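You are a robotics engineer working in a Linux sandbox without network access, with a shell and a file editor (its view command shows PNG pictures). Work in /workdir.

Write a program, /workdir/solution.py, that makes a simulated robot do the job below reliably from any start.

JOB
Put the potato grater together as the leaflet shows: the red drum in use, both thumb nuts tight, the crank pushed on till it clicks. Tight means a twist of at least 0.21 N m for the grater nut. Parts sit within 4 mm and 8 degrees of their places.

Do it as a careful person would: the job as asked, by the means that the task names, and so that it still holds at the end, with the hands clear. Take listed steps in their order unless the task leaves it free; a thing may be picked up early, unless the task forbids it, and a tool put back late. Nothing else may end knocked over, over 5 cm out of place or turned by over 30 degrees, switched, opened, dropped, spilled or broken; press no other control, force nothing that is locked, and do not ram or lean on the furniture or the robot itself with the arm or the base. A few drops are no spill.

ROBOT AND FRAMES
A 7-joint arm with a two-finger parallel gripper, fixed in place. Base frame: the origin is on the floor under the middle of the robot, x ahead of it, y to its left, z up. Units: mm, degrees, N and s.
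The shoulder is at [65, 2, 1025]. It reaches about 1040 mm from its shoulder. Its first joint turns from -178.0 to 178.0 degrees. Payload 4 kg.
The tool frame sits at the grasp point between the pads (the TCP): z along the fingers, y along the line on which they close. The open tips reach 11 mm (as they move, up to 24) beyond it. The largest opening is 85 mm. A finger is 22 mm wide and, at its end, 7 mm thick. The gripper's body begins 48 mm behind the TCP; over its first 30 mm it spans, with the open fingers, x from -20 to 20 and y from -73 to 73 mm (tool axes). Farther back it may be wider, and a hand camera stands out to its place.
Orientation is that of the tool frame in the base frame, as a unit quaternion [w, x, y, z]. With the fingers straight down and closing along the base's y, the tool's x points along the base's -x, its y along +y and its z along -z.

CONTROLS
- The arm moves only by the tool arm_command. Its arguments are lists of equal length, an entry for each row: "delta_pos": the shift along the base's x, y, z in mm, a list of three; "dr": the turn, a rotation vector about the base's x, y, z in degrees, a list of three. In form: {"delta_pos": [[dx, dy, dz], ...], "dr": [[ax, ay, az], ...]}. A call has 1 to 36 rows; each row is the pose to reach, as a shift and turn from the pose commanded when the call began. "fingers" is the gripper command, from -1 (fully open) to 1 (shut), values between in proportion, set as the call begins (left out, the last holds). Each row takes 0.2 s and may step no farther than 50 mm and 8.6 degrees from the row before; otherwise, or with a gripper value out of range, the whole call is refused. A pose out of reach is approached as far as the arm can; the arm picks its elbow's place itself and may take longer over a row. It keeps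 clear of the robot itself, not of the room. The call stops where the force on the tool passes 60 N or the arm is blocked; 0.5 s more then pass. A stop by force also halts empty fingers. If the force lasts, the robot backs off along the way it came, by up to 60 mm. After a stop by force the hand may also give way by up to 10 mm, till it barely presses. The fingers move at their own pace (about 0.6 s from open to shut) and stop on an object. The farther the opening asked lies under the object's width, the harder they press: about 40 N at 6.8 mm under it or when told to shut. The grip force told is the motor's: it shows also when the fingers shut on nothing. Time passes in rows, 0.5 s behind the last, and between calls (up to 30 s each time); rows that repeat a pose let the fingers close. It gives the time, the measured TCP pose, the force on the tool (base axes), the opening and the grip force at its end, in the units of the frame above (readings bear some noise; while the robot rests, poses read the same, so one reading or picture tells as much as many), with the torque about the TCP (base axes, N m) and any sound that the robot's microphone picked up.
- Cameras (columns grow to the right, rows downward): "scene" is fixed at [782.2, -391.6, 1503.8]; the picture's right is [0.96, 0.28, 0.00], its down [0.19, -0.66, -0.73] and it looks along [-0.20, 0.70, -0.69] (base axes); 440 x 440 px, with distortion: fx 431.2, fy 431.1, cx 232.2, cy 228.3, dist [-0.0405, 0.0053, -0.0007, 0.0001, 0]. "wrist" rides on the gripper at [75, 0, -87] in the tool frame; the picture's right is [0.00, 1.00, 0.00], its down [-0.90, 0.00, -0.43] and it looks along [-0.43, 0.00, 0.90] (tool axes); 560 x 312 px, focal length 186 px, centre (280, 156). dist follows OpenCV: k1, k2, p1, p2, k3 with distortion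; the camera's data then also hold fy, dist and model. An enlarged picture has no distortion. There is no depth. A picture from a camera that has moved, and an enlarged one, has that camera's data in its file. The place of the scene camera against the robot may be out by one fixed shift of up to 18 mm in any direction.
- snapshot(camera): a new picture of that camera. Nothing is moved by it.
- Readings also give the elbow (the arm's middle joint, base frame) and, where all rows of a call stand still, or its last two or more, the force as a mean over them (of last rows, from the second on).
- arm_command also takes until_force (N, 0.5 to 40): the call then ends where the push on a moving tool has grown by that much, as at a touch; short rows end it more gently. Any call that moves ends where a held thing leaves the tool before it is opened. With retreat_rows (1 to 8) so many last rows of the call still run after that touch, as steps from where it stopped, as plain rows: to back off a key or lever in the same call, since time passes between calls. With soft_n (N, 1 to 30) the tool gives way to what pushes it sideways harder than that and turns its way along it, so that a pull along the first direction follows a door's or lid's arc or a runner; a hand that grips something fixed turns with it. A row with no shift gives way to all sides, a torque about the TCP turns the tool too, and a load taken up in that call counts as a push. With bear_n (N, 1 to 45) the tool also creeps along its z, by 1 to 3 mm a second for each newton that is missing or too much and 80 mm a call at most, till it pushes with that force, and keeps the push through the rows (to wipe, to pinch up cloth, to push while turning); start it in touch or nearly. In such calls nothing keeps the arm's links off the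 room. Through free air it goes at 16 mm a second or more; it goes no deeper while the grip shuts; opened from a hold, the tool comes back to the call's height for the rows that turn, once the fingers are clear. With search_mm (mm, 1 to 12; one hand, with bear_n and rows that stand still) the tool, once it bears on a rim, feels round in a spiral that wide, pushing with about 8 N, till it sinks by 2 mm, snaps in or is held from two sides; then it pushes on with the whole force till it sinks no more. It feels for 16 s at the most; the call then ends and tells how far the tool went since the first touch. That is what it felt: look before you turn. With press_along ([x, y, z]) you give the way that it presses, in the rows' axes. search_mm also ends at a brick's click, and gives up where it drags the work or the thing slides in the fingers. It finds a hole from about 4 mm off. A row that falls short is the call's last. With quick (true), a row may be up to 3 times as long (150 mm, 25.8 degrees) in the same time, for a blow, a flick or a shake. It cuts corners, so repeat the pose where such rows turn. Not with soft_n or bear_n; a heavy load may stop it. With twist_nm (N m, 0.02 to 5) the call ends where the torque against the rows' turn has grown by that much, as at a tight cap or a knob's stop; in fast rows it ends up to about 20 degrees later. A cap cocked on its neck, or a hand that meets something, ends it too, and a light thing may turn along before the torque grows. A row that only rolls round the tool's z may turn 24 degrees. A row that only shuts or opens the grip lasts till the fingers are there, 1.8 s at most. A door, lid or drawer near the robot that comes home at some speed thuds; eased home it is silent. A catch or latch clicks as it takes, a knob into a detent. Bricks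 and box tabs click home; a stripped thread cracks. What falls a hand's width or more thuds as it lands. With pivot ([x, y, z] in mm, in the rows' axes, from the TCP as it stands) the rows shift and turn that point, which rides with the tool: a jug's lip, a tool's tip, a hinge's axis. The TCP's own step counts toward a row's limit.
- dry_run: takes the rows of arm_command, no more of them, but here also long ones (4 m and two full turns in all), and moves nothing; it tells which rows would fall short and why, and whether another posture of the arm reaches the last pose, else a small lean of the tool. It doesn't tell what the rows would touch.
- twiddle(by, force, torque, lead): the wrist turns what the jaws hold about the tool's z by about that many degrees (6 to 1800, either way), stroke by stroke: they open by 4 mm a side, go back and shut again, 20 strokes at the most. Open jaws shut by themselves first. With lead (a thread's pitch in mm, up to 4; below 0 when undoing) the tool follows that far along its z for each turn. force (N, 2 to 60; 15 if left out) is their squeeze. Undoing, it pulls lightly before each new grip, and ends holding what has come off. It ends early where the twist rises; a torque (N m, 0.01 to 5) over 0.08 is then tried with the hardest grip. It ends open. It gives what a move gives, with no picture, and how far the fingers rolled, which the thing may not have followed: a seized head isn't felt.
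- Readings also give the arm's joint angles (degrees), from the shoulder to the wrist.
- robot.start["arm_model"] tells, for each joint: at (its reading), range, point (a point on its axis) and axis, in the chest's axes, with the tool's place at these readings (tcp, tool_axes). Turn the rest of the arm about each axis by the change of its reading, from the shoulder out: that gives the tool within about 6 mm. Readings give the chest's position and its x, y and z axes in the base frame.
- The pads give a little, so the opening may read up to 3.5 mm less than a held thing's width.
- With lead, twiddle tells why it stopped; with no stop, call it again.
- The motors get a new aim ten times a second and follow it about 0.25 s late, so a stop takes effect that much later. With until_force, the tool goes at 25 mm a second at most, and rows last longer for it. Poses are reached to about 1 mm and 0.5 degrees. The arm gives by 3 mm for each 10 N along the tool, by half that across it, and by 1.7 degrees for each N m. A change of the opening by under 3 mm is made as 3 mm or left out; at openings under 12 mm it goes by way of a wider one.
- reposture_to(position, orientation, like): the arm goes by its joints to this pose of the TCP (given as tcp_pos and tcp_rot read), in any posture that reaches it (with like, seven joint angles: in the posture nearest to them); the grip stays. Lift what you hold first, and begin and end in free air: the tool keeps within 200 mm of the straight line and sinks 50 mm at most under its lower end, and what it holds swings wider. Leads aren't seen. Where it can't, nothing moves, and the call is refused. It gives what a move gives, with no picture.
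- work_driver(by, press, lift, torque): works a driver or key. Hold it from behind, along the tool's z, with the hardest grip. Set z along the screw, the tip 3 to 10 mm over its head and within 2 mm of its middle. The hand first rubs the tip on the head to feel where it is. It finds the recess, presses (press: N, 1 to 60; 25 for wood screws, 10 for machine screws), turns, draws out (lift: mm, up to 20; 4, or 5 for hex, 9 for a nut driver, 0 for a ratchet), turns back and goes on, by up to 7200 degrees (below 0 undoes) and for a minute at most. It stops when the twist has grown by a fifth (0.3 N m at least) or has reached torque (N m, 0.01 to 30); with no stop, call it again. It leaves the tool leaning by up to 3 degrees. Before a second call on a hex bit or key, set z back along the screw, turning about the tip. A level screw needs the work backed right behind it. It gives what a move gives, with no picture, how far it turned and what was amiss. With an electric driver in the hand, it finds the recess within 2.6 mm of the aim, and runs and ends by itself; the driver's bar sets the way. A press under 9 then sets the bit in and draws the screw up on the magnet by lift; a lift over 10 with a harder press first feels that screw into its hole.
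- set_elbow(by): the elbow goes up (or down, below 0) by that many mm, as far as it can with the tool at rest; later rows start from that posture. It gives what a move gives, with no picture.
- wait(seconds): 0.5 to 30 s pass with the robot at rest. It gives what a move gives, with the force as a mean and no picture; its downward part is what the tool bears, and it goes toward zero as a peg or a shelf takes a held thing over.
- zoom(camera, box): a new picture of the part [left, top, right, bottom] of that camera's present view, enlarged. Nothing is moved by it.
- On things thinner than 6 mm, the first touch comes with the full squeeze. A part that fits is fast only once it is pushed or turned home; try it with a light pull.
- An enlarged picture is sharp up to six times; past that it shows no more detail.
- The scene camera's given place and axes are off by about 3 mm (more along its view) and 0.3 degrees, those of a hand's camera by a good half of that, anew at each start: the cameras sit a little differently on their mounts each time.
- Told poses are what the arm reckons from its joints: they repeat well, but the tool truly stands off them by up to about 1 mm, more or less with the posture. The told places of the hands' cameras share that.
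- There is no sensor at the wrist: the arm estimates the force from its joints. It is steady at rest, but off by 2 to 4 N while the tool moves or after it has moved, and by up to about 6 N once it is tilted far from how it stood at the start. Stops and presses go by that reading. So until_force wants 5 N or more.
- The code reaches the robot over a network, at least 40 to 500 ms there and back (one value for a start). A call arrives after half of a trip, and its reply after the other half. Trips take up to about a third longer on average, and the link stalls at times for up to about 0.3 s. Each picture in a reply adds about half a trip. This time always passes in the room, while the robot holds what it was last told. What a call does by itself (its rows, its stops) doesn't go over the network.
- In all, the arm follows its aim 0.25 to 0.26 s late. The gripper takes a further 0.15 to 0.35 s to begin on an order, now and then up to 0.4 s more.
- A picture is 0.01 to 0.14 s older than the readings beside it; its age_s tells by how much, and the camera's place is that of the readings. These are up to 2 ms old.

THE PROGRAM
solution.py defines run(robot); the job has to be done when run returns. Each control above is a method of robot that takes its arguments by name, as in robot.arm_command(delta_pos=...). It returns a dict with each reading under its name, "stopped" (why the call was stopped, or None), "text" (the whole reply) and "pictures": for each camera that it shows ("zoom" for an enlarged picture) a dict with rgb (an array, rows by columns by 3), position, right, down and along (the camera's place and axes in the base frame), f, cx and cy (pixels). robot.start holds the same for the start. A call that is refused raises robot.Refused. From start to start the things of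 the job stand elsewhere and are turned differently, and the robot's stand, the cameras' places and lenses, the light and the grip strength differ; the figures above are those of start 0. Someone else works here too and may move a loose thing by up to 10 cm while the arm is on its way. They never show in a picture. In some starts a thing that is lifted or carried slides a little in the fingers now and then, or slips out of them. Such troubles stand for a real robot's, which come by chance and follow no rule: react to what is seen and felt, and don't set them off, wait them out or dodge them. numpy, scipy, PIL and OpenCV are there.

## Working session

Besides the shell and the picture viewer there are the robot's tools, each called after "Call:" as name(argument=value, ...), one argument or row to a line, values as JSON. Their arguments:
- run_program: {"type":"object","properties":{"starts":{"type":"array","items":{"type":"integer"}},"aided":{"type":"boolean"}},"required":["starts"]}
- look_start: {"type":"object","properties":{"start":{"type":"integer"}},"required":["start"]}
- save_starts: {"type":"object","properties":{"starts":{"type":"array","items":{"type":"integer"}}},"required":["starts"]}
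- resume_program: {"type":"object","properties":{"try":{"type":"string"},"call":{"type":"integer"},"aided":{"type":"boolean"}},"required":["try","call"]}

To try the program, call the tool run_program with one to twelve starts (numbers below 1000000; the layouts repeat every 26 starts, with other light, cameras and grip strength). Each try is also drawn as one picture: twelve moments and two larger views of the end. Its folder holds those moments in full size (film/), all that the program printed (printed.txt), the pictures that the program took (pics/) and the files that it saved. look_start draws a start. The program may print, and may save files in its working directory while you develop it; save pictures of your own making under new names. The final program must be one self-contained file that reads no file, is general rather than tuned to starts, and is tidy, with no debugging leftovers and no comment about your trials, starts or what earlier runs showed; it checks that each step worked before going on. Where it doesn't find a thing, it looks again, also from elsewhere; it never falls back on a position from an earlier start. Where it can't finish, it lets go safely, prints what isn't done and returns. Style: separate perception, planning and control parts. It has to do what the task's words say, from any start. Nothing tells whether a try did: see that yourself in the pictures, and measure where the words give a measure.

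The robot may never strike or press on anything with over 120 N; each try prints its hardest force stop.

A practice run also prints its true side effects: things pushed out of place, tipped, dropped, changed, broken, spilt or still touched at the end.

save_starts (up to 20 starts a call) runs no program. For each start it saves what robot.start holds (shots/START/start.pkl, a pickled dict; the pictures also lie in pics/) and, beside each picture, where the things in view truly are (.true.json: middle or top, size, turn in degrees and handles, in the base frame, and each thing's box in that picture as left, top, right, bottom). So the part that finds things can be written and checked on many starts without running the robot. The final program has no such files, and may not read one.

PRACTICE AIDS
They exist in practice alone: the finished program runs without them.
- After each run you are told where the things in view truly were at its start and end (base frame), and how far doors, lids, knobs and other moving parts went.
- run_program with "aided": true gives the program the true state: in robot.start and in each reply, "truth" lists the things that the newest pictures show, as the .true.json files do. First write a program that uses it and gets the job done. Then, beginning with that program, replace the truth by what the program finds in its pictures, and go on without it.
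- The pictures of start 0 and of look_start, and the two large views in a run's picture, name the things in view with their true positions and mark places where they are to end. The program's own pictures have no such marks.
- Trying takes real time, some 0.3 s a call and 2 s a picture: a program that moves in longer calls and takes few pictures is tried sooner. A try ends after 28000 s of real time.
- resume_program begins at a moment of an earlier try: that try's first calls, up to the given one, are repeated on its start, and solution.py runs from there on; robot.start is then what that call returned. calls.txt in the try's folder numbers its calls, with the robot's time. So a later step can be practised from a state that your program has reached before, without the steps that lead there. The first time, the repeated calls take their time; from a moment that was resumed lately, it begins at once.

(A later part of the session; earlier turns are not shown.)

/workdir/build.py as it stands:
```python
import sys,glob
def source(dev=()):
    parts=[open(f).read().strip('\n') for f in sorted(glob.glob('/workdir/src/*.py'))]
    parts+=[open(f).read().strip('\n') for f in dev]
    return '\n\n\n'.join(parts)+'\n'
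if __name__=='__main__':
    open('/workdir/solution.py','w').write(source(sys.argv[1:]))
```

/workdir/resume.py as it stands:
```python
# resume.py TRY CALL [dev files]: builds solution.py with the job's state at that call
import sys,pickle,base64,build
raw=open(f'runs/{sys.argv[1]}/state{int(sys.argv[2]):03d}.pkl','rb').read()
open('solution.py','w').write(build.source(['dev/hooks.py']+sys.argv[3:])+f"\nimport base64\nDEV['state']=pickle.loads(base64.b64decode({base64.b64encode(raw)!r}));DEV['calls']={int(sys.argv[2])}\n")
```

```bash
cd /workdir; L=runs/008_start5/log.txt; grep -n "STEP\|CAL\|SETB\|real\|INSERT\|PLAN" $L | cut -c1-170; awk '/STEP plate/{n++} n==1' $L | cut -c1-250
```

```text
45:[77 86s] CAL [-0.1  0.4  2.2] [-0.15, -0.14, -0.12] 741.1413477339323 [445.9 284.6 808.6]
46:[77 86s] STEP plate
51:[84 96s] PLAN plate ('plate', np.float64(0.0), 'open', 26, 'w', 8, 'tcp', array([ 0. ,  0. , 74.5]), 'lean', 0, 0)
68:[99 120s] INSERT short -0.18158147702485666
77:[109 132s] STEP plate
82:[116 142s] PLAN plate ('plate', np.float64(0.0), 'open', 26, 'w', 8, 'tcp', array([ 0. ,  0. , 74.5]), 'lean', 0, 0)
99:[131 164s] INSERT short -1.0215049956961109
108:[141 176s] STEP dish
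113:[148 186s] PLAN dish ('dish', np.float64(0.9), 'open', 29.7, 'w', 11.7, 'tcp', array([28.4, 43.4, 39.5]), 'lean', 1, 0)
132:[165 210s] INSERT short 0.38946627737872935
140:[175 224s] STEP red drum
146:[182 232s] PLAN red drum ('red drum', np.float64(1.3), 'open', 72, 'w', 54, 'tcp', array([-10.1,   0. ,  37.3]), 'lean', 15, 15)
169:[202 261s] INSERT short 0.1534860242358538
178:[213 274s] STEP block
189:[228 288s] PLAN block ('block', np.float64(2.3), 'open', 42, 'w', 24, 'tcp', array([ 4. ,  0. , 41.2]), 'lean', 1, 0)
209:[246 311s] INSERT short -0.8868329371699808
217:[256 322s] STEP block
221:[262 330s] PLAN block ('block', np.float64(2.5), 'open', 42, 'w', 24, 'tcp', array([ 4. ,  0. , 38.7]), 'lean', 2, 0)
241:[280 353s] INSERT short -1.5513575339487096
248:[289 361s] STEP chute
253:[296 369s] PLAN chute ('chute', np.float64(0.0), 'open', 78, 'w', 60, 'tcp', array([ 0. ,  0. , 46.1]), 'lean', 0, 0)
271:[312 394s] INSERT short -0.5025645711323583
278:[321 405s] STEP 
279:[321 405s] real 535 cpu 34
[77 86s] STEP plate
[78 90s]   . arm_com 11  [193.0, 417.3, 906.4] F [0.8, 0.0, -0.3] M [-0.09, 0.08, 0.05] w 85.1 q [ 70  26  -4 100   2  54 -91] 
[81 95s]   . arm_com 22  [149.7, 461.9, 877.9] F [-0.8, -0.2, 0.1] M [0.06, -0.06, 0.02] w 85.1 q [ 53  39 -42  95  30  58  28] 
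[82 96s]   . set_elb 0 {'by': 120} [149.5, 461.8, 878.3] F [-0.3, 0.8, 0.5] M [-0.16, -0.14, -0.06] w 85.1 q [ 68  33 -16  96  11  52  44] out of reach, approached as far as the arm can: row 1
[84 96s] search plate 2 q0.93 e0.93 c0.93 s5.5 (array([187. , 420.8, 795.1]), 0, '[-291.    30.5    9.4] z[0.0, -0.0, 1.0] x[0.88, -0.48, -0.0]')
[84 96s] PLAN plate ('plate', np.float64(0.0), 'open', 26, 'w', 8, 'tcp', array([ 0. ,  0. , 74.5]), 'lean', 0, 0)
[85 99s]   . arm_com 1 {'fingers': 0.39} [149.8, 461.8, 878.2] F [-0.3, 0.9, 0.5] M [-0.17, -0.14, -0.05] w 25.9 q [ 68  33 -16  96  11  52  44] 
[86 103s]   . arm_com 18  [187.2, 420.4, 870.0] F [0.2, -0.3, -0.9] M [-0.04, -0.03, -0.04] w 25.9 q [ 78  29   7 103  -5  48 -28] 
[87 103s] take plate q0.89 e0.90 c0.86 s3.1 moved [0.6 0.  0.4] [ 0.2 -0.3  0.1] [-290.2   31.1    9.8] z[-0.0, -0.01, 1.0] x[0.88, -0.48, -0.0]
[87 103s] take plate q0.92 e0.91 c0.93 s5.7 moved [ 0.1 -0.1  0. ] [0. 0. 0.] [-290.9   30.5    9.4] z[0.0, -0.0, 1.0] x[0.88, -0.48, -0.0]
[88 106s]   . arm_com 12 {'until_force': 9} [186.9, 420.8, 825.0] F [-0.2, 0.4, -0.5] M [-0.24, -0.03, -0.06] w 25.9 q [ 78  34   6 106  -5  40 -29] 
[89 107s]   . arm_com 1 {'fingers': 1.0} [186.9, 420.8, 825.2] F [-0.2, 0.5, -0.4] M [-0.24, -0.03, -0.06] w 7.9 q [ 78  34   6 106  -5  40 -29] 
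[90 109s]   . arm_com 6  [187.2, 420.2, 863.3] F [0.7, -0.2, -0.9] M [0.03, 0.22, -0.06] w 7.9 q [ 78  30   7 104  -4  46 -29] 
[91 109s] feel_hold plate q0.86 e0.85 c0.87 s3.0 moved [-0.3 -0.2 -0.2] [-0.2  0.3 -0. ] [-290.8   29.8   47.4] z[0.0, -0.0, 1.0] x[0.88, -0.48, -0.0]
[92 114s]   . arm_com 20  [439.4, 287.6, 860.7] F [1.3, -0.1, 0.5] M [0.0, 0.23, -0.01] w 7.9 q [42 34  7 97 -5 50 36] 
[93 114s] feel_hold plate q0.89 e0.92 c0.82 s3.0 moved [ 0.1 -0.1  0.3] [-0.2 -0.1  0.3] [-6.9 -0.1 45.1] z[-0.0, 0.0, 1.0] x[1.0, -0.0, 0.0]
[94 114s] sight base q0.74 e0.78 c0.67 s9.3 moved [ 0.3 -0.2 -0.4] [ 0.  -0.1  0.1] [ 0.4 -0.  -0.4] z[-0.0, -0.0, 1.0] x[1.0, 0.0, 0.0]
[95 115s]   . arm_com 4  [440.2, 287.1, 856.3] F [1.6, 0.0, 0.4] M [-0.04, 0.21, -0.05] w 7.9 q [42 34  7 97 -5 49 36] 
[96 115s] feel_hold plate q0.89 e0.94 c0.80 s2.7 moved [ 0.   0.2 -0.7] [ 0.2  0.1 -0.2] [-6.1  0.  40. ] z[-0.0, 0.0, 1.0] x[1.0, 0.0, 0.0]
[97 115s] sight base q0.74 e0.77 c0.69 s8.7 moved [ 0.2 -0.2 -0.8] [-0.  -0.1  0.1] [ 0.4 -0.1 -0.8] z[-0.0, -0.0, 1.0] x[1.0, 0.0, 0.0]
[98 117s]   . arm_com 4  [440.3, 287.1, 855.1] F [1.2, 0.0, 0.4] M [-0.02, 0.16, 0.03] w 7.9 q [42 34  7 97 -5 49 36] 
[99 120s]   . arm_com 13 {'until_force': 7} [440.1, 286.7, 829.3] F [-0.2, -0.6, 3.3] M [-0.12, 0.09, 0.0] w 7.9 q [41 37  6 99 -6 44 37] 
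[99 120s] INSERT short -0.18158147702485666
[100 122s]   . arm_com 1 {'fingers': 0.59} [440.1, 286.6, 829.4] F [0.3, -0.1, -0.2] M [0.0, 0.01, 0.02] w 17.3 q [41 37  6 99 -6 44 37] 
[101 123s]   . arm_com 6  [439.3, 286.0, 872.0] F [0.9, -0.8, -0.9] M [0.16, 0.09, -0.11] w 17.3 q [41 33  7 96 -5 51 36] 
[102 124s]   . arm_com 2  [442.7, 291.7, 910.4] F [0.5, -0.9, -0.6] M [0.06, -0.03, -0.09] w 17.3 q [42 31  7 91 -4 58 34] 
[103 126s]   . arm_com 1 {'fingers': -1.0} [442.5, 291.8, 910.1] F [0.5, -1.0, -0.6] M [0.08, -0.04, -0.09] w 85.1 q [42 31  7 91 -4 58 34] 
[106 131s]   . arm_com 19  [388.8, 309.9, 881.7] F [0.6, 0.5, 0.7] M [-0.08, -0.03, -0.07] w 85.1 q [ 33  31 -15  99  10  51 104] 
[107 132s]   . set_elb 0 {'by': 120} [388.7, 309.8, 881.5] F [0.7, 0.6, 0.6] M [-0.09, -0.02, -0.07] w 85.1 q [ 33  31 -15  99  10  51 104] out of reach, approached as far as the arm can: row 1
[109 132s] search plate 2 q0.77 e0.85 c0.61 s4.8 (array([440.5, 287.4, 799.4]), 0, '[-5.9  0.7 13.8] z[-0.0, -0.0, 1.0] x[1.0, 0.0, 0.0]')
[109 132s] review blue drum q0.52 e0.66 c0.26 s2.3
```

View /workdir/runs/008_start5/film.png

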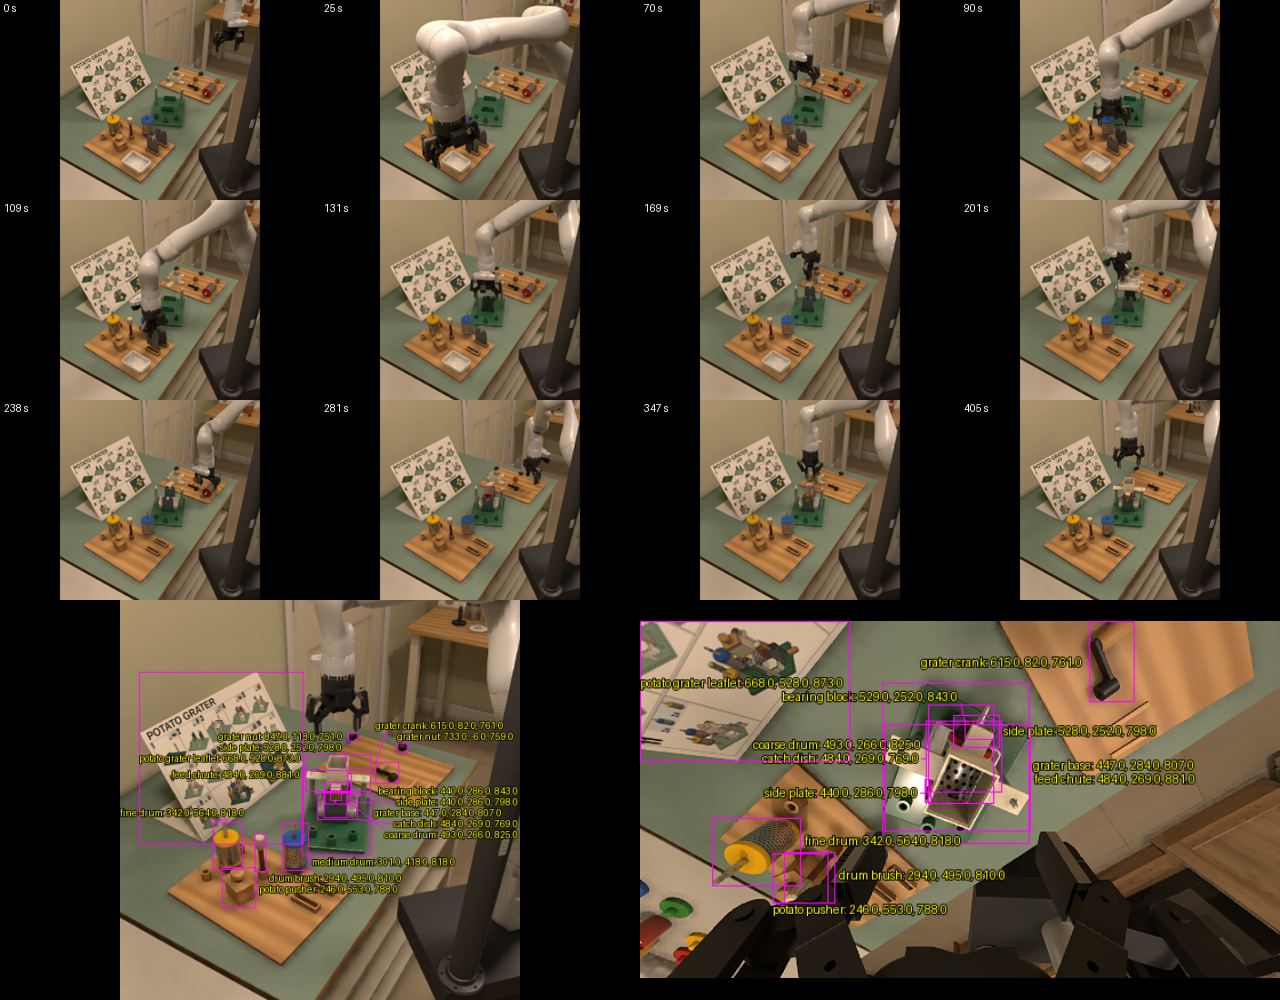

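```bash
cd /workdir && wc -l src/*.py dev/*.py && ls runs
```

```text
  281 src/a_geometry.py
  180 src/b_models.py
  135 src/c_kinds.py
  454 src/d_vision.py
  132 src/e_scene.py
  351 src/f_plan.py
   68 src/g_arm.py
  259 src/h_job.py
  103 dev/hooks.py
    4 dev/x1.py
 1967 total
002_start0
003_start1
004_start1
005_start12
006_start0
006_start1
006_start10
006_start11
006_start2
006_start3
006_start4
006_start5
006_start6
006_start7
006_start8
006_start9
007_start1
008_start5
```

```bash
cd /workdir && cat src/a_geometry.py src/b_models.py
```

```text
"""Puts the potato grater together as its leaflet shows.

The file has five sections: geometry, models of the parts, perception, planning and control.
Lengths are in mm, angles in degrees unless named otherwise; a pose is a 4 x 4 matrix.
"""
import functools
import itertools
from dataclasses import dataclass, field

import cv2
import numpy as np
from scipy import ndimage
from scipy.spatial import ConvexHull, cKDTree
from scipy.spatial.transform import Rotation

# ======================================================================================
# Geometry
# ======================================================================================

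X, Y, Z = np.eye(3)


def unit(v):
    v = np.asarray(v, float)
    return v / np.maximum(np.linalg.norm(v, axis=-1, keepdims=True), 1e-12)


def turn(axis, degrees):
    """The rotation matrix for a turn about an axis."""
    x, y, z = unit(axis)
    cross = np.array([[0, -z, y], [z, 0, -x], [-y, x, 0]])
    a = np.radians(degrees)
    return np.eye(3) + np.sin(a) * cross + (1 - np.cos(a)) * cross @ cross


def rotvec(rot):
    return Rotation.from_matrix(rot).as_rotvec(degrees=True)


def from_rotvec(v):
    size = np.linalg.norm(v)
    return turn(v, size) if size > 1e-9 else np.eye(3)


def angle_between(a, b):
    return float(np.degrees(np.arccos(np.clip(unit(a) @ unit(b), -1, 1))))


def turn_between(a, b):
    """The shortest rotation that takes direction a to direction b."""
    axis = np.cross(a, b)
    if np.linalg.norm(axis) < 1e-9:
        axis = np.cross(a, X if abs(unit(a)[0]) < 0.9 else Y)
    return turn(axis, angle_between(a, b))


def turn_size(a, b):
    """The angle between the orientations of two poses."""
    return float(np.degrees(np.arccos(np.clip((np.sum(a[:3, :3] * b[:3, :3]) - 1) / 2, -1, 1))))


def pose(at=(0, 0, 0), rot=None):
    m = np.eye(4)
    m[:3, 3] = at
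    if rot is not None:
        m[:3, :3] = rot
    return m


def inverse(m):
    return pose(-m[:3, :3].T @ m[:3, 3], m[:3, :3].T)


def apply(m, points):
    return np.asarray(points, float) @ m[:3, :3].T + m[:3, 3]


def shifted(m, by):
    return pose(m[:3, 3] + by, m[:3, :3])


def turned(m, rot, about):
    return pose(about + rot @ (m[:3, 3] - about), rot @ m[:3, :3])


def heading(v):
    return float(np.degrees(np.arctan2(v[1], v[0])))


def spread_directions(count):
    """Directions spread evenly over the sphere."""
    k = np.arange(count) + 0.5
    height, around = 1 - 2 * k / count, np.pi * (3 - np.sqrt(5)) * k
    return np.c_[np.sqrt(1 - height ** 2)[:, None] * np.c_[np.cos(around), np.sin(around)], height]


def circle(radius, z, at=(0, 0), sides=32):
    a = np.linspace(0, 2 * np.pi, sides, endpoint=False)
    r = radius * (1 + 3.3 / sides ** 2)
    return np.c_[at[0] + r * np.cos(a), at[1] + r * np.sin(a), np.full(sides, float(z))]


def oblong(half_x, half_y, z, at=(0, 0), corner=0.0):
    points = []
    for k, (sx, sy) in enumerate(((1, 1), (-1, 1), (-1, -1), (1, -1))):
        for a in np.radians(90 * k + (np.linspace(0, 90, 5) if corner else np.zeros(1))):
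            points.append((at[0] + sx * (half_x - corner) + corner * np.cos(a),
                           at[1] + sy * (half_y - corner) + corner * np.sin(a), z))
    return np.array(points)


class Solids:
    """A rigid body made of convex solids."""

    def __init__(self):
        self.hulls, self.colours, self.edged = [], [], []

    def solid(self, corners, colour=0, edges=True):
        self.hulls.append(ConvexHull(np.asarray(corners, float)))
        self.colours.append(colour)
        self.edged.append(edges)

    def box(self, x, y, z, colour=0, bevel=0.0):
        corners = np.array(list(itertools.product(x, y, z)), float)
        if bevel:
            inward = np.sign(corners.mean(0) - corners) * bevel
            corners = np.vstack([corners + inward * (1 - axis) for axis in (X, Y, Z)])
        self.solid(corners, colour)

    def lathe(self, profile, colour=0, at=(0, 0), sides=32, edges=True):
        """A convex solid of revolution about z; profile lists (radius, z)."""
        self.solid(np.vstack([circle(r, z, at, sides) for r, z in profile]), colour, edges)

    def rod(self, radius, z, colour=0, at=(0, 0), sides=32, edges=True):
        self.lathe([(radius, z[0]), (radius, z[1])], colour, at, sides, edges)

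    def finish(self):
        planes = [np.unique(hull.equations.round(6) + 0.0, axis=0) for hull in self.hulls]
        self.planes = np.vstack(planes)
        self.firsts = np.cumsum([0] + [len(p) for p in planes[:-1]])
        self.vertices = np.vstack([hull.points[hull.vertices] for hull in self.hulls])
        self.corners = self.vertices[ConvexHull(self.vertices).vertices]
        self.low, self.high = self.corners.min(0), self.corners.max(0)
        self.middle = (self.low + self.high) / 2
        self.radius = np.linalg.norm(self.corners - self.middle, axis=1).max()
        return self

    def gaps(self, points):
        """How far each point lies outside each solid (below 0: inside)."""
        return np.maximum.reduceat(points @ self.planes[:, :3].T + self.planes[:, 3], self.firsts, axis=1)

    def gap(self, points):
        return self.gaps(points).min(1)

    def hides(self, points, eye, slack=0.0):
        """Which of the points this body hides from the eye, all in the body's frame."""
        near = points @ self.planes[:, :3].T + self.planes[:, 3] - slack
        far = self.planes[:, :3] @ eye + self.planes[:, 3] - slack
        fall = near - far
        fall[np.abs(fall) < 1e-9] = 1e-9
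        crossing = near / fall
        enter = np.maximum.reduceat(np.where(fall > 0, crossing, 0), self.firsts, axis=1)
        leave = np.minimum.reduceat(np.where(fall < 0, crossing, 1), self.firsts, axis=1)
        return (np.maximum(enter, 0) < np.minimum(leave, 1)).any(1)


class Shape(Solids):
    """A body with samples of its edges and of its skin."""

    SHARP = np.cos(np.radians(50))
    SIDES = spread_directions(200)
    SKETCH_EDGES, SKETCH_SKIN = 64, 32

    def __init__(self, spacing=2.0):
        super().__init__()
        self.spacing = spacing
        self.marks, self.shells = [], []

    def mark(self, outline, normal=Z):
        """A closed line on a face: the rim of a hole or a change of colour."""
        self.marks.append((np.asarray(outline, float), np.asarray(normal, float)))

    def shell(self, corners):
        """The outside of a hollow thing: it has edges but fills no room."""
        self.shells.append(ConvexHull(corners))

    def finish(self):
        super().finish()
        self._sample_edges()
        self._sample_skin()
        wire = np.vstack([self.vertices, self.edge_at])
        self.wire = wire[np.unique(np.round(wire / (1.3 * self.spacing)), axis=0, return_index=True)[1]]
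        return self

    def _sample_edges(self):
        rows = []

        def add(a, b, left, right, sharp, owner):
            length = np.linalg.norm(b - a)
            count = max(1, round(length / self.spacing))
            rest = np.r_[unit(b - a), left, right, sharp, length / count, owner]
            rows.append(np.c_[a + np.outer((np.arange(count) + 0.5) / count, b - a), np.tile(rest, (count, 1))])

        edged = [(hull, index) for index, hull in enumerate(self.hulls) if self.edged[index]]
        for hull, index in edged + [(hull, -1) for hull in self.shells]:
            for face, others in enumerate(hull.neighbors):
                for k, other in enumerate(others):
                    left, right = hull.equations[face, :3], hull.equations[other, :3]
                    if other > face and left @ right < 0.9999:
                        a, b = hull.points[np.delete(hull.simplices[face], k)]
                        add(a, b, left, right, left @ right < self.SHARP, index)
        for outline, normal in self.marks:
            for a, b in zip(outline, np.roll(outline, 1, axis=0)):
                add(a, b, normal, normal, True, -1)
        rows = np.vstack(rows)
        points, left, right, owner = rows[:, :3], rows[:, 6:9], rows[:, 9:12], rows[:, 14].astype(int)
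        colours = np.array(self.colours)
        keep = self.gap(points) > -0.05
        for face, beyond in ((left, right), (right, left)):
            onward = unit(beyond - face * np.sum(face * beyond, axis=1, keepdims=True))
            under = self.gaps(points + 0.3 * onward - 0.2 * face) < 0
            under[np.arange(len(points)), owner] = False
            open_above = self.gap(points + 0.3 * onward + 0.2 * face) > 0
            seam = (under & (colours[None] == colours[owner][:, None])).any(1) & open_above
            keep &= ~seam | (owner < 0)
        rows = rows[keep]
        self.edge_at, self.edge_along = rows[:, :3], rows[:, 3:6]
        self.edge_left, self.edge_right = rows[:, 6:9], rows[:, 9:12]
        self.edge_sharp, self.edge_length = rows[:, 12] > 0, rows[:, 13]

    def _sample_skin(self):
        random = np.random.default_rng(0)
        points, normals, colours = [], [], []
        for hull, colour in zip(self.hulls, self.colours):
            a, b, c = hull.points[hull.simplices].transpose(1, 0, 2)
            area = np.cumsum(np.linalg.norm(np.cross(b - a, c - a), axis=1) / 2)
            count = max(2, int(area[-1] / (1.5 * self.spacing) ** 2))
            face = np.searchsorted(area, (np.arange(count) + 0.5) / count * area[-1])
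            mix = random.dirichlet((1, 1, 1), count)
            points.append(mix[:, :1] * a[face] + mix[:, 1:2] * b[face] + mix[:, 2:] * c[face])
            normals.append(hull.equations[face, :3])
            colours.append(np.full(count, colour))
        points, normals, colours = np.vstack(points), np.vstack(normals), np.concatenate(colours)
        keep = random.permutation(np.flatnonzero(self.gap(points + 0.1 * normals) > 0))
        self.skin_at, self.skin_normal, self.skin_colour = points[keep], normals[keep], colours[keep]

    def seen_edges(self, eye, most):
        """Up to `most` points, with directions, of the edges that show from the eye, and the length each stands for."""
        ray = unit(eye - self.edge_at)
        left, right = np.sum(ray * self.edge_left, axis=1), np.sum(ray * self.edge_right, axis=1)
        outline = left * right < 0
        index = np.flatnonzero(outline | (self.edge_sharp & (np.minimum(left, right) > 0.1)))
        if not len(index):
            return np.zeros((0, 3)), np.zeros((0, 3)), np.zeros(0)
        slant = np.sqrt(1.001 - np.sum(ray[index] * self.edge_along[index], axis=1) ** 2)
        length = np.cumsum(self.edge_length[index] * slant)
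        index, shares = np.unique(index[np.searchsorted(length, (np.arange(most) + 0.5) / most * length[-1])], return_counts=True)
        free = ~self.hides(self.edge_at[index] + 0.7 * ray[index], eye, slack=-0.03)
        return self.edge_at[index[free]], self.edge_along[index[free]], shares[free] * length[-1] / most

    def seen_skin(self, eye, most):
        """Points of the skin, with their colours, spread evenly over what shows from the eye."""
        at, normal = self.skin_at[:5 * most], self.skin_normal[:5 * most]
        facing = np.sum(unit(eye - at) * normal, axis=1)
        index = np.flatnonzero(facing > (np.arange(len(at)) * 0.618) % 1)
        index = index[~self.hides(at[index] + 0.3 * normal[index], eye)]
        return at[index], self.skin_colour[index]

    def sketches(self):
        """For each of SIDES a fixed number of seen edge points, their directions, skin points and colours."""
        rows = []
        for side in self.SIDES:
            eye = self.middle + 450 * side
            at, along, _ = self.seen_edges(eye, 2 * self.SKETCH_EDGES)
            skin, colour = self.seen_skin(eye, 2 * self.SKETCH_SKIN)
            edges = np.linspace(0, len(at) - 1, self.SKETCH_EDGES).round().astype(int)
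            spots = np.arange(self.SKETCH_SKIN) % len(skin)
            rows.append((at[edges].T, along[edges].T, skin[spots].T, colour[spots]))
        at, along, skin, colour = map(np.array, zip(*rows))
        return np.concatenate([at, skin], axis=2).astype(np.float32), along.astype(np.float32), colour


# ======================================================================================
# Models of the parts and of the hand
# ======================================================================================

TABLE, WOOD, GREEN, BLACK, WHITE, RED, BLUE, YELLOW, BRASS, BROWN, STEEL = range(11)

# The grater base: origin under its middle, x towards the crank.
DECK, SLOT_TOP, SOCKET_TOP, POST_TOP, STUD_TOP, AXLE = 14.0, 34.0, 37.0, 117.0, 135.0, 85.5
MID, SLOTS, POSTS = 40.5, (-6.5, 87.5), (-66.0, 66.0)
BRUSH_SOCKET, BLUE_SOCKET, YELLOW_SOCKET = (-91.5, 0.0), (-67.5, 50.0), (-67.5, -50.0)
BOARD_TOP = 10.0
SPARE_SOCKETS, CRADLE = ((-40.0, 120.0), (69.5, 120.0)), (-40.0, -130.0, 38.0)


def base_shape():
    s = Shape(3.0)
    s.box((-109.2, 109.2), (-81.6, 81.6), (0, DECK), GREEN, bevel=1.8)
    for x in SLOTS:
        s.box((x - 8.45, x + 8.45), (-32.45, 32.45), (DECK, SLOT_TOP), GREEN)
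        s.mark(oblong(5.7, 29.8, SLOT_TOP, (x, 0)))
    for y in POSTS:
        s.rod(7, (DECK, POST_TOP), STEEL, (MID, y), sides=20)
        s.lathe([(3, POST_TOP), (3, STUD_TOP - 1), (2.1, STUD_TOP)], STEEL, (MID, y), sides=12)
    for at, outer, inner in ((BRUSH_SOCKET, 12, 6.4), (BLUE_SOCKET, 11, 5.3), (YELLOW_SOCKET, 11, 5.3)):
        s.rod(outer, (DECK, SOCKET_TOP), GREEN, at, sides=24)
        s.mark(circle(inner, SOCKET_TOP, at, sides=16))
    return s.finish()


def socket_board_shape():
    s = Shape(3.5)
    s.box((-120, 120), (-165, 165), (0, BOARD_TOP), WOOD, bevel=0.8)
    for x in (30, 90):
        s.box((x - 9.7, x + 9.7), (-144, -76), (BOARD_TOP, 24), WOOD)
        s.mark(oblong(6.2, 30.4, 24, (x, -110)))
    for at, outer, inner in (((40, 20), 12.3, 8.2), (SPARE_SOCKETS[0], 11.2, 5.6), (SPARE_SOCKETS[1], 11.2, 5.6)):
        s.rod(outer, (BOARD_TOP, 34), WOOD, at, sides=20)
        s.mark(circle(inner, 34, at, sides=16))
    return s.finish()


def parts_board_shape():
    s = Shape(3.5)
    s.box((-120, 120), (-165, 165), (0, BOARD_TOP), WOOD, bevel=0.8)
    for y in (-150.5, -109.5):
        s.box((-74, -6), (y - 3, y + 3), (BOARD_TOP, 15), WOOD)
    return s.finish()


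def leaflet_shape():
    s = Shape(9.0)
    s.solid([(x, y + d, z) for x in (-210, 210) for y, z in ((-95, 0), (58, 265)) for d in (0, 3)], WHITE)
    return s.finish()


def plate_shape():
    s = Shape()
    s.box((-4, 4), (-28, 28), (0, 66.3), BLACK)
    for side in (-1, 1):
        prong = ((28, 66.3), (22, 89), (8, 89), (5.5, 85.5), (5.5, 66.3))
        s.solid([(x, side * y, z) for x in (-4, 4) for y, z in prong], BLACK)
    return s.finish()


def dish_shape():
    s = Shape()
    rings = [oblong(35 - inset, 50 - inset, z, corner=7.2 - inset)
             for inset, z in ((0, 29.7), (2.6, 29.7), (1, 0), (3.6, 0))]
    for k in range(len(rings[0])):
        s.solid([ring[j] for ring in rings for j in (k - 1, k)], WHITE, edges=False)
    s.solid(np.vstack([rings[2], rings[2] + 2.5 * Z]), WHITE, edges=False)
    s.shell(np.vstack([rings[0], rings[2]]))
    s.mark(rings[1])
    return s.finish()


def drum_shape(colour):
    s = Shape()
    s.lathe([(4, 0), (5, 1), (5, 22)], STEEL, sides=16)
    s.rod(27.2, (22, 29.5), colour, sides=40)
    s.rod(26.8, (29.5, 86.5), STEEL, sides=20, edges=False)
    s.rod(27.2, (86.5, 94), colour, sides=40)
    s.rod(5, (94, 122), STEEL, sides=16)
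    s.lathe([(3.5, 122), (3.5, 135), (2.7, 136)], STEEL, sides=16)
    return s.finish()


def block_shape():
    s = Shape(1.0)
    s.box((-9, 9), (-12, 12), (12, 25), BRASS, bevel=0.4)
    s.box((-4.75, 4.75), (-4.75, 4.75), (0.1, 12), BRASS)
    for side in (-1, 1):
        cheek = ((9, 0), (9, 12), (4.75, 12), (4.75, 1.9), (6.2, 0))
        s.solid([(side * x, y, z) for y in (-12, 12) for x, z in cheek], BRASS)
    s.mark([(-9, 12, 12), (-9, -12, 12)], -X)
    s.mark([(9, 12, 12), (9, -12, 12)], X)
    return s.finish()


def chute_shape():
    s = Shape()
    for side in (-1, 1):
        s.box((side * 28.2, side * 30), (-24, 24), (0, 48), WHITE)
        s.box((-28.2, 28.2), (side * 22.2, side * 24), (0, 48), WHITE)
        s.box((side * 30, side * 56), (-12, 12), (0, 4.2), WHITE)
        s.box((-14, 14), (side * 24, side * 80), (0, 4.2), WHITE)
        s.mark(circle(3.95, 4.2, (0, side * 66), sides=16))
    return s.finish()


def nut_shape():
    s = Shape(1.0)
    s.rod(7.9, (0, 5.2), BRASS, sides=20)
    s.lathe([(13.85, 5.2), (13.85, 17.2), (13.1, 18)], BLACK)
    s.mark(circle(3.3, 18, sides=16))
    s.mark(circle(6.3, 18, sides=20))
    s.mark(circle(3.3, 0, sides=16), -Z)
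    return s.finish()


def crank_shape():
    s = Shape(1.5)
    s.rod(11, (0, 20), BLACK)
    s.mark(circle(3.75, 0, sides=16), -Z)
    s.box((0, 59.6), (-6.5, 6.5), (14.7, 20), BLACK, bevel=0.8)
    s.lathe([(7.5, 20), (11, 24), (11, 54), (7.5, 58)], WOOD, (52, 0))
    return s.finish()


def pusher_shape():
    s = Shape()
    s.box((-26.1, 26.1), (-20, 20), (0, 46), WOOD)
    s.box((-29.8, 29.8), (-24, 24), (46, 51.5), WOOD, bevel=0.8)
    s.rod(10.9, (51.5, 62.6), WOOD)
    s.lathe([(12.9, 62.6), (14.3, 63.2), (14.85, 64.5), (14.85, 73), (14.2, 74.4), (12.5, 75.3)], WOOD)
    return s.finish()


def brush_shape():
    s = Shape(1.5)
    s.lathe([(5, 0), (5.95, 1), (5.95, 90.5)], BROWN, sides=16)
    s.lathe([(11, 90.5), (11, 118.5), (8.8, 120.5)], WHITE, sides=24)
    return s.finish()


def tip_reach(opening):
    """How far the finger tips stand beyond the TCP."""
    return float(np.sqrt(57.5 ** 2 - (opening / 2 - 5.7) ** 2) - 33)


@functools.lru_cache(maxsize=None)
def hand_solids(opening, whole=True):
    """The gripper in the tool frame, pads first; whole adds the camera and the wrist."""
    s = Solids()
    half, tip = opening / 2, tip_reach(opening)
    swing = 0.8 * (1 - opening / 85) - 0.13
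    knuckle = np.array([30.6 + 31.8 * np.cos(swing), -83.5 + 31.8 * np.sin(swing)])
    root, pivot = np.array([13.2, -77.5]), np.array([half + 7.5, tip - 44.5])
    ring = circle(6.5, 0, sides=8)[:, :2]

    def slabs(half_x, outline):
        for side in (-1, 1):
            s.solid([(x, side * y, z) for x in (-half_x, half_x) for y, z in outline])

    slabs(11, list(itertools.product((half, half + 7.3), (tip - 37.5, tip))))
    slabs(7.5, list(itertools.product((half + 7, half + 14.5), (tip - 40, tip - 5))))
    follower = np.array([(1, -45), (7.5, -37), (15, -36), (30, -45), (32.5, -51)]) + (half, tip)
    slabs(15, np.vstack([follower, knuckle + ring, root + ring, [(30.6, -90)]]))
    slabs(19.5, np.vstack([root + ring, root + 0.7 * (pivot - root) + ring]))
    slabs(19.5, [(0, -48), (17, -48), (27, -58), (43, -83), (38, -101), (0, -101)])
    if whole:
        s.rod(39, (-260, -99), sides=12)
        s.rod(55, (-360, -260), sides=12)
        s.box((-54, -30), (-18, 18), (-120, -82))
        camera = ((66, -91), (87, -81), (99, -104), (77, -114), (37, -125), (37, -112))
        s.solid([(x, y, z) for y in (-24, 24) for x, z in camera])
        s.box((35, 80), (-46, 46), (-165, -134))
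    return s.finish()
```

```bash
cd /workdir && cat src/c_kinds.py
```

```text
@dataclass
class Grip:
    """A way to pinch a part, in its own frame. The fingers point toward, or swing by up to so many degrees
    about the line across which they close; their tips go past the point by one of the depths, the first best."""
    at: tuple
    across: np.ndarray
    width: float
    toward: np.ndarray
    swing: float
    depths: tuple
    cost: float = 0.0


@dataclass(eq=False)
class Hold:
    """The tool's pose in a part's frame, and the part's width between the pads."""
    tool: np.ndarray
    width: float
    cost: float


@dataclass
class Kind:
    """spin: so many turns about z leave it the same (0: round). rests: its axes that may point up."""
    shape: Shape
    colour: int
    spin: int
    rests: tuple
    grips: tuple = ()

    def twins(self):
        """The turns that leave it the same, a round thing's in steps."""
        return [pose(rot=turn(Z, a)) for a in np.arange(0, 360, 360 / (self.spin or 24))]

    def holds(self):
        """All ways to hold it in which only the pads touch it."""
        holds = []
        for grip in self.grips:
            swings = [swing for swing in range(-180, 180, 15) if abs(swing) <= grip.swing]
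            for swing, side, (rank, depth) in itertools.product(swings, (1, -1), enumerate(grip.depths)):
                z, y = turn(grip.across, swing) @ grip.toward, side * unit(grip.across)
                tool = pose(grip.at + z * (depth - tip_reach(grip.width)), np.c_[np.cross(y, z), y, z])
                gaps = hand_solids(round(grip.width)).gaps(apply(inverse(tool), self.shape.wire))
                if gaps[:, 2:].min() > 2 and gaps[:, :2].min() > -1.5:
                    holds.append(Hold(tool, grip.width, grip.cost + rank))
        return holds

    def apart(self, a, b):
        """How far two of its poses lie apart, in mm and degrees."""
        degrees = min(turn_size(a @ twin, b) for twin in self.twins) if self.spin else angle_between(a[:3, 2], b[:3, 2])
        return float(np.linalg.norm(apply(a, self.shape.middle) - apply(b, self.shape.middle))), degrees


@dataclass(eq=False)
class Thing:
    name: str
    kind: Kind
    pose: np.ndarray = None

    @property
    def shape(self):
        return self.kind.shape

    @property
    def middle(self):
        return apply(self.pose, self.shape.middle)


def make_kinds():
    drum = (Grip((0, 0, 58), Y, 54, X, 60, (10,)), Grip((0, 0, 40), Y, 54, X, 45, (10,), 0.5),
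            Grip((0, 0, 76), Y, 54, X, 60, (10,), 0.5), Grip((0, 0, 86), Y, 54.4, -Z, 30, (11,)),
            Grip((0, 0, 110), Y, 10, -Z, 30, (10,), 3))
    chute = (Grip((0, 0, 36), X, 60, -Z, 45, (9,)), Grip((0, 0, 36), Y, 48, -Z, 45, (9,)),
             Grip((0, 0, 24), X, 60, Z, 45, (0,), 4))
    dish = (Grip((28.4, 43.4, 22), X + Y, 11.7, -Z, 15, (7,)), Grip((28.4, -43.4, 22), X - Y, 11.7, -Z, 15, (7,)),
            Grip((0, 30, 17), X, 69, -Z, 180, (4,), 2), Grip((0, 0, 17), X, 69, -Z, 30, (6,), 1))
    plate = (Grip((0, 0, 60), X, 8, -Z, 45, (10,)), Grip((0, 0, 54), Y, 56, -Z, 60, (8, -8), 1.5))
    brush = (Grip((0, 0, 105), Y, 22, -Z, 60, (9, 0)), Grip((0, 0, 70), Y, 12, X, 60, (4,), 2))
    crank = (Grip((26, 0, 17.35), Z, 5.3, Y, 180, (7, 2)), Grip((52, 0, 39), X, 22, Y, 180, (7,), 4),
             Grip((26, 0, 17.35), Y, 13, -Z, 180, (4,), 4))
    pusher = tuple(Grip((0, 0, 69), turn(Z, a) @ X, 29.7, -Z, 60, (9, 2)) for a in range(0, 180, 30)) + (
        Grip((0, 0, 25), X, 52.2, Z, 120, (8,), 2), Grip((0, 0, 25), Y, 40, Z, 120, (8,), 2))
    nut = (Grip((0, 0, 11.5), Y, 27.7, -Z, 180, (6, 3, 0)),)
    block = (Grip((0, 0, 16), Y, 24, -Z, 180, (6, 2)), Grip((4, 0, 17), Y, 24, -Z, 90, (2.5, 0), 0.5),
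             Grip((0, 0, 16), X, 18, -Z, 180, (6, 2)), Grip((0, 0, 12.5), Z, 25, X, 180, (5, 1), 0.5))
    return {
        "base": Kind(base_shape(), GREEN, 1, (Z,)),
        "socket board": Kind(socket_board_shape(), WOOD, 1, (Z,)),
        "parts board": Kind(parts_board_shape(), WOOD, 1, (Z,)),
        "leaflet": Kind(leaflet_shape(), WHITE, 1, (Z,)),
        "red drum": Kind(drum_shape(RED), RED, 0, (X, Z, -Z), drum),
        "blue drum": Kind(drum_shape(BLUE), BLUE, 0, (Z, X, -Z), drum),
        "yellow drum": Kind(drum_shape(YELLOW), YELLOW, 0, (Z, X, -Z), drum),
        "chute": Kind(chute_shape(), WHITE, 2, (Z, -Z), chute),
        "dish": Kind(dish_shape(), WHITE, 2, (Z, -Z, Y, X), dish),
        "plate": Kind(plate_shape(), BLACK, 2, (Z, X, Y), plate),
        "brush": Kind(brush_shape(), WHITE, 0, (Z, X), brush),
        "crank": Kind(crank_shape(), BLACK, 1, (Y, -Y, Z, -Z), crank),
        "pusher": Kind(pusher_shape(), WOOD, 2, (Z, X, Y, -Z), pusher),
        "nut": Kind(nut_shape(), BLACK, 0, (Z, -Z, X), nut),
        "block": Kind(block_shape(), BRASS, 2, (Z, X, Y, -Z), block),
    }


@dataclass(eq=False)
class Seat:
    """A place for a part: its pose, the way in which it goes in, and how far before the end it may first touch."""
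    name: str
    pose: np.ndarray
    engage: float = 0.0
    way: np.ndarray = field(default_factory=lambda: -Z)
    carrier: Thing = None

    def on(self, carrier):
        return Seat(self.name, carrier.pose @ self.pose, self.engage, carrier.pose[:3, :3] @ self.way, carrier)


LYING = np.c_[-Z, Y, X]

# The leaflet's steps, in the frame of the base.
SEATS = (
    *(Seat("plate", pose((x, 0, DECK)), 20) for x in SLOTS),
    Seat("dish", pose((MID, 0, DECK)), 20),
    Seat("red drum", pose((MID - 58, 0, AXLE), LYING), 22),
    *(Seat("block", pose((x, 0, 91)), 12) for x in SLOTS),
    Seat("chute", pose((MID, 0, POST_TOP)), 18),
    *(Seat("nut", pose((MID, y, POST_TOP + 4.2)), 14) for y in POSTS),
    Seat("crank", pose((MID + 64, 0, AXLE), LYING), 14, -X),
    Seat("pusher", pose((MID, 0, POST_TOP + 2)), 46),
    Seat("brush", pose((*BRUSH_SOCKET, DECK)), 23),
    Seat("blue drum", pose((*BLUE_SOCKET, SOCKET_TOP - 22)), 22),
    Seat("yellow drum", pose((*YELLOW_SOCKET, SOCKET_TOP - 22)), 22),
)
```

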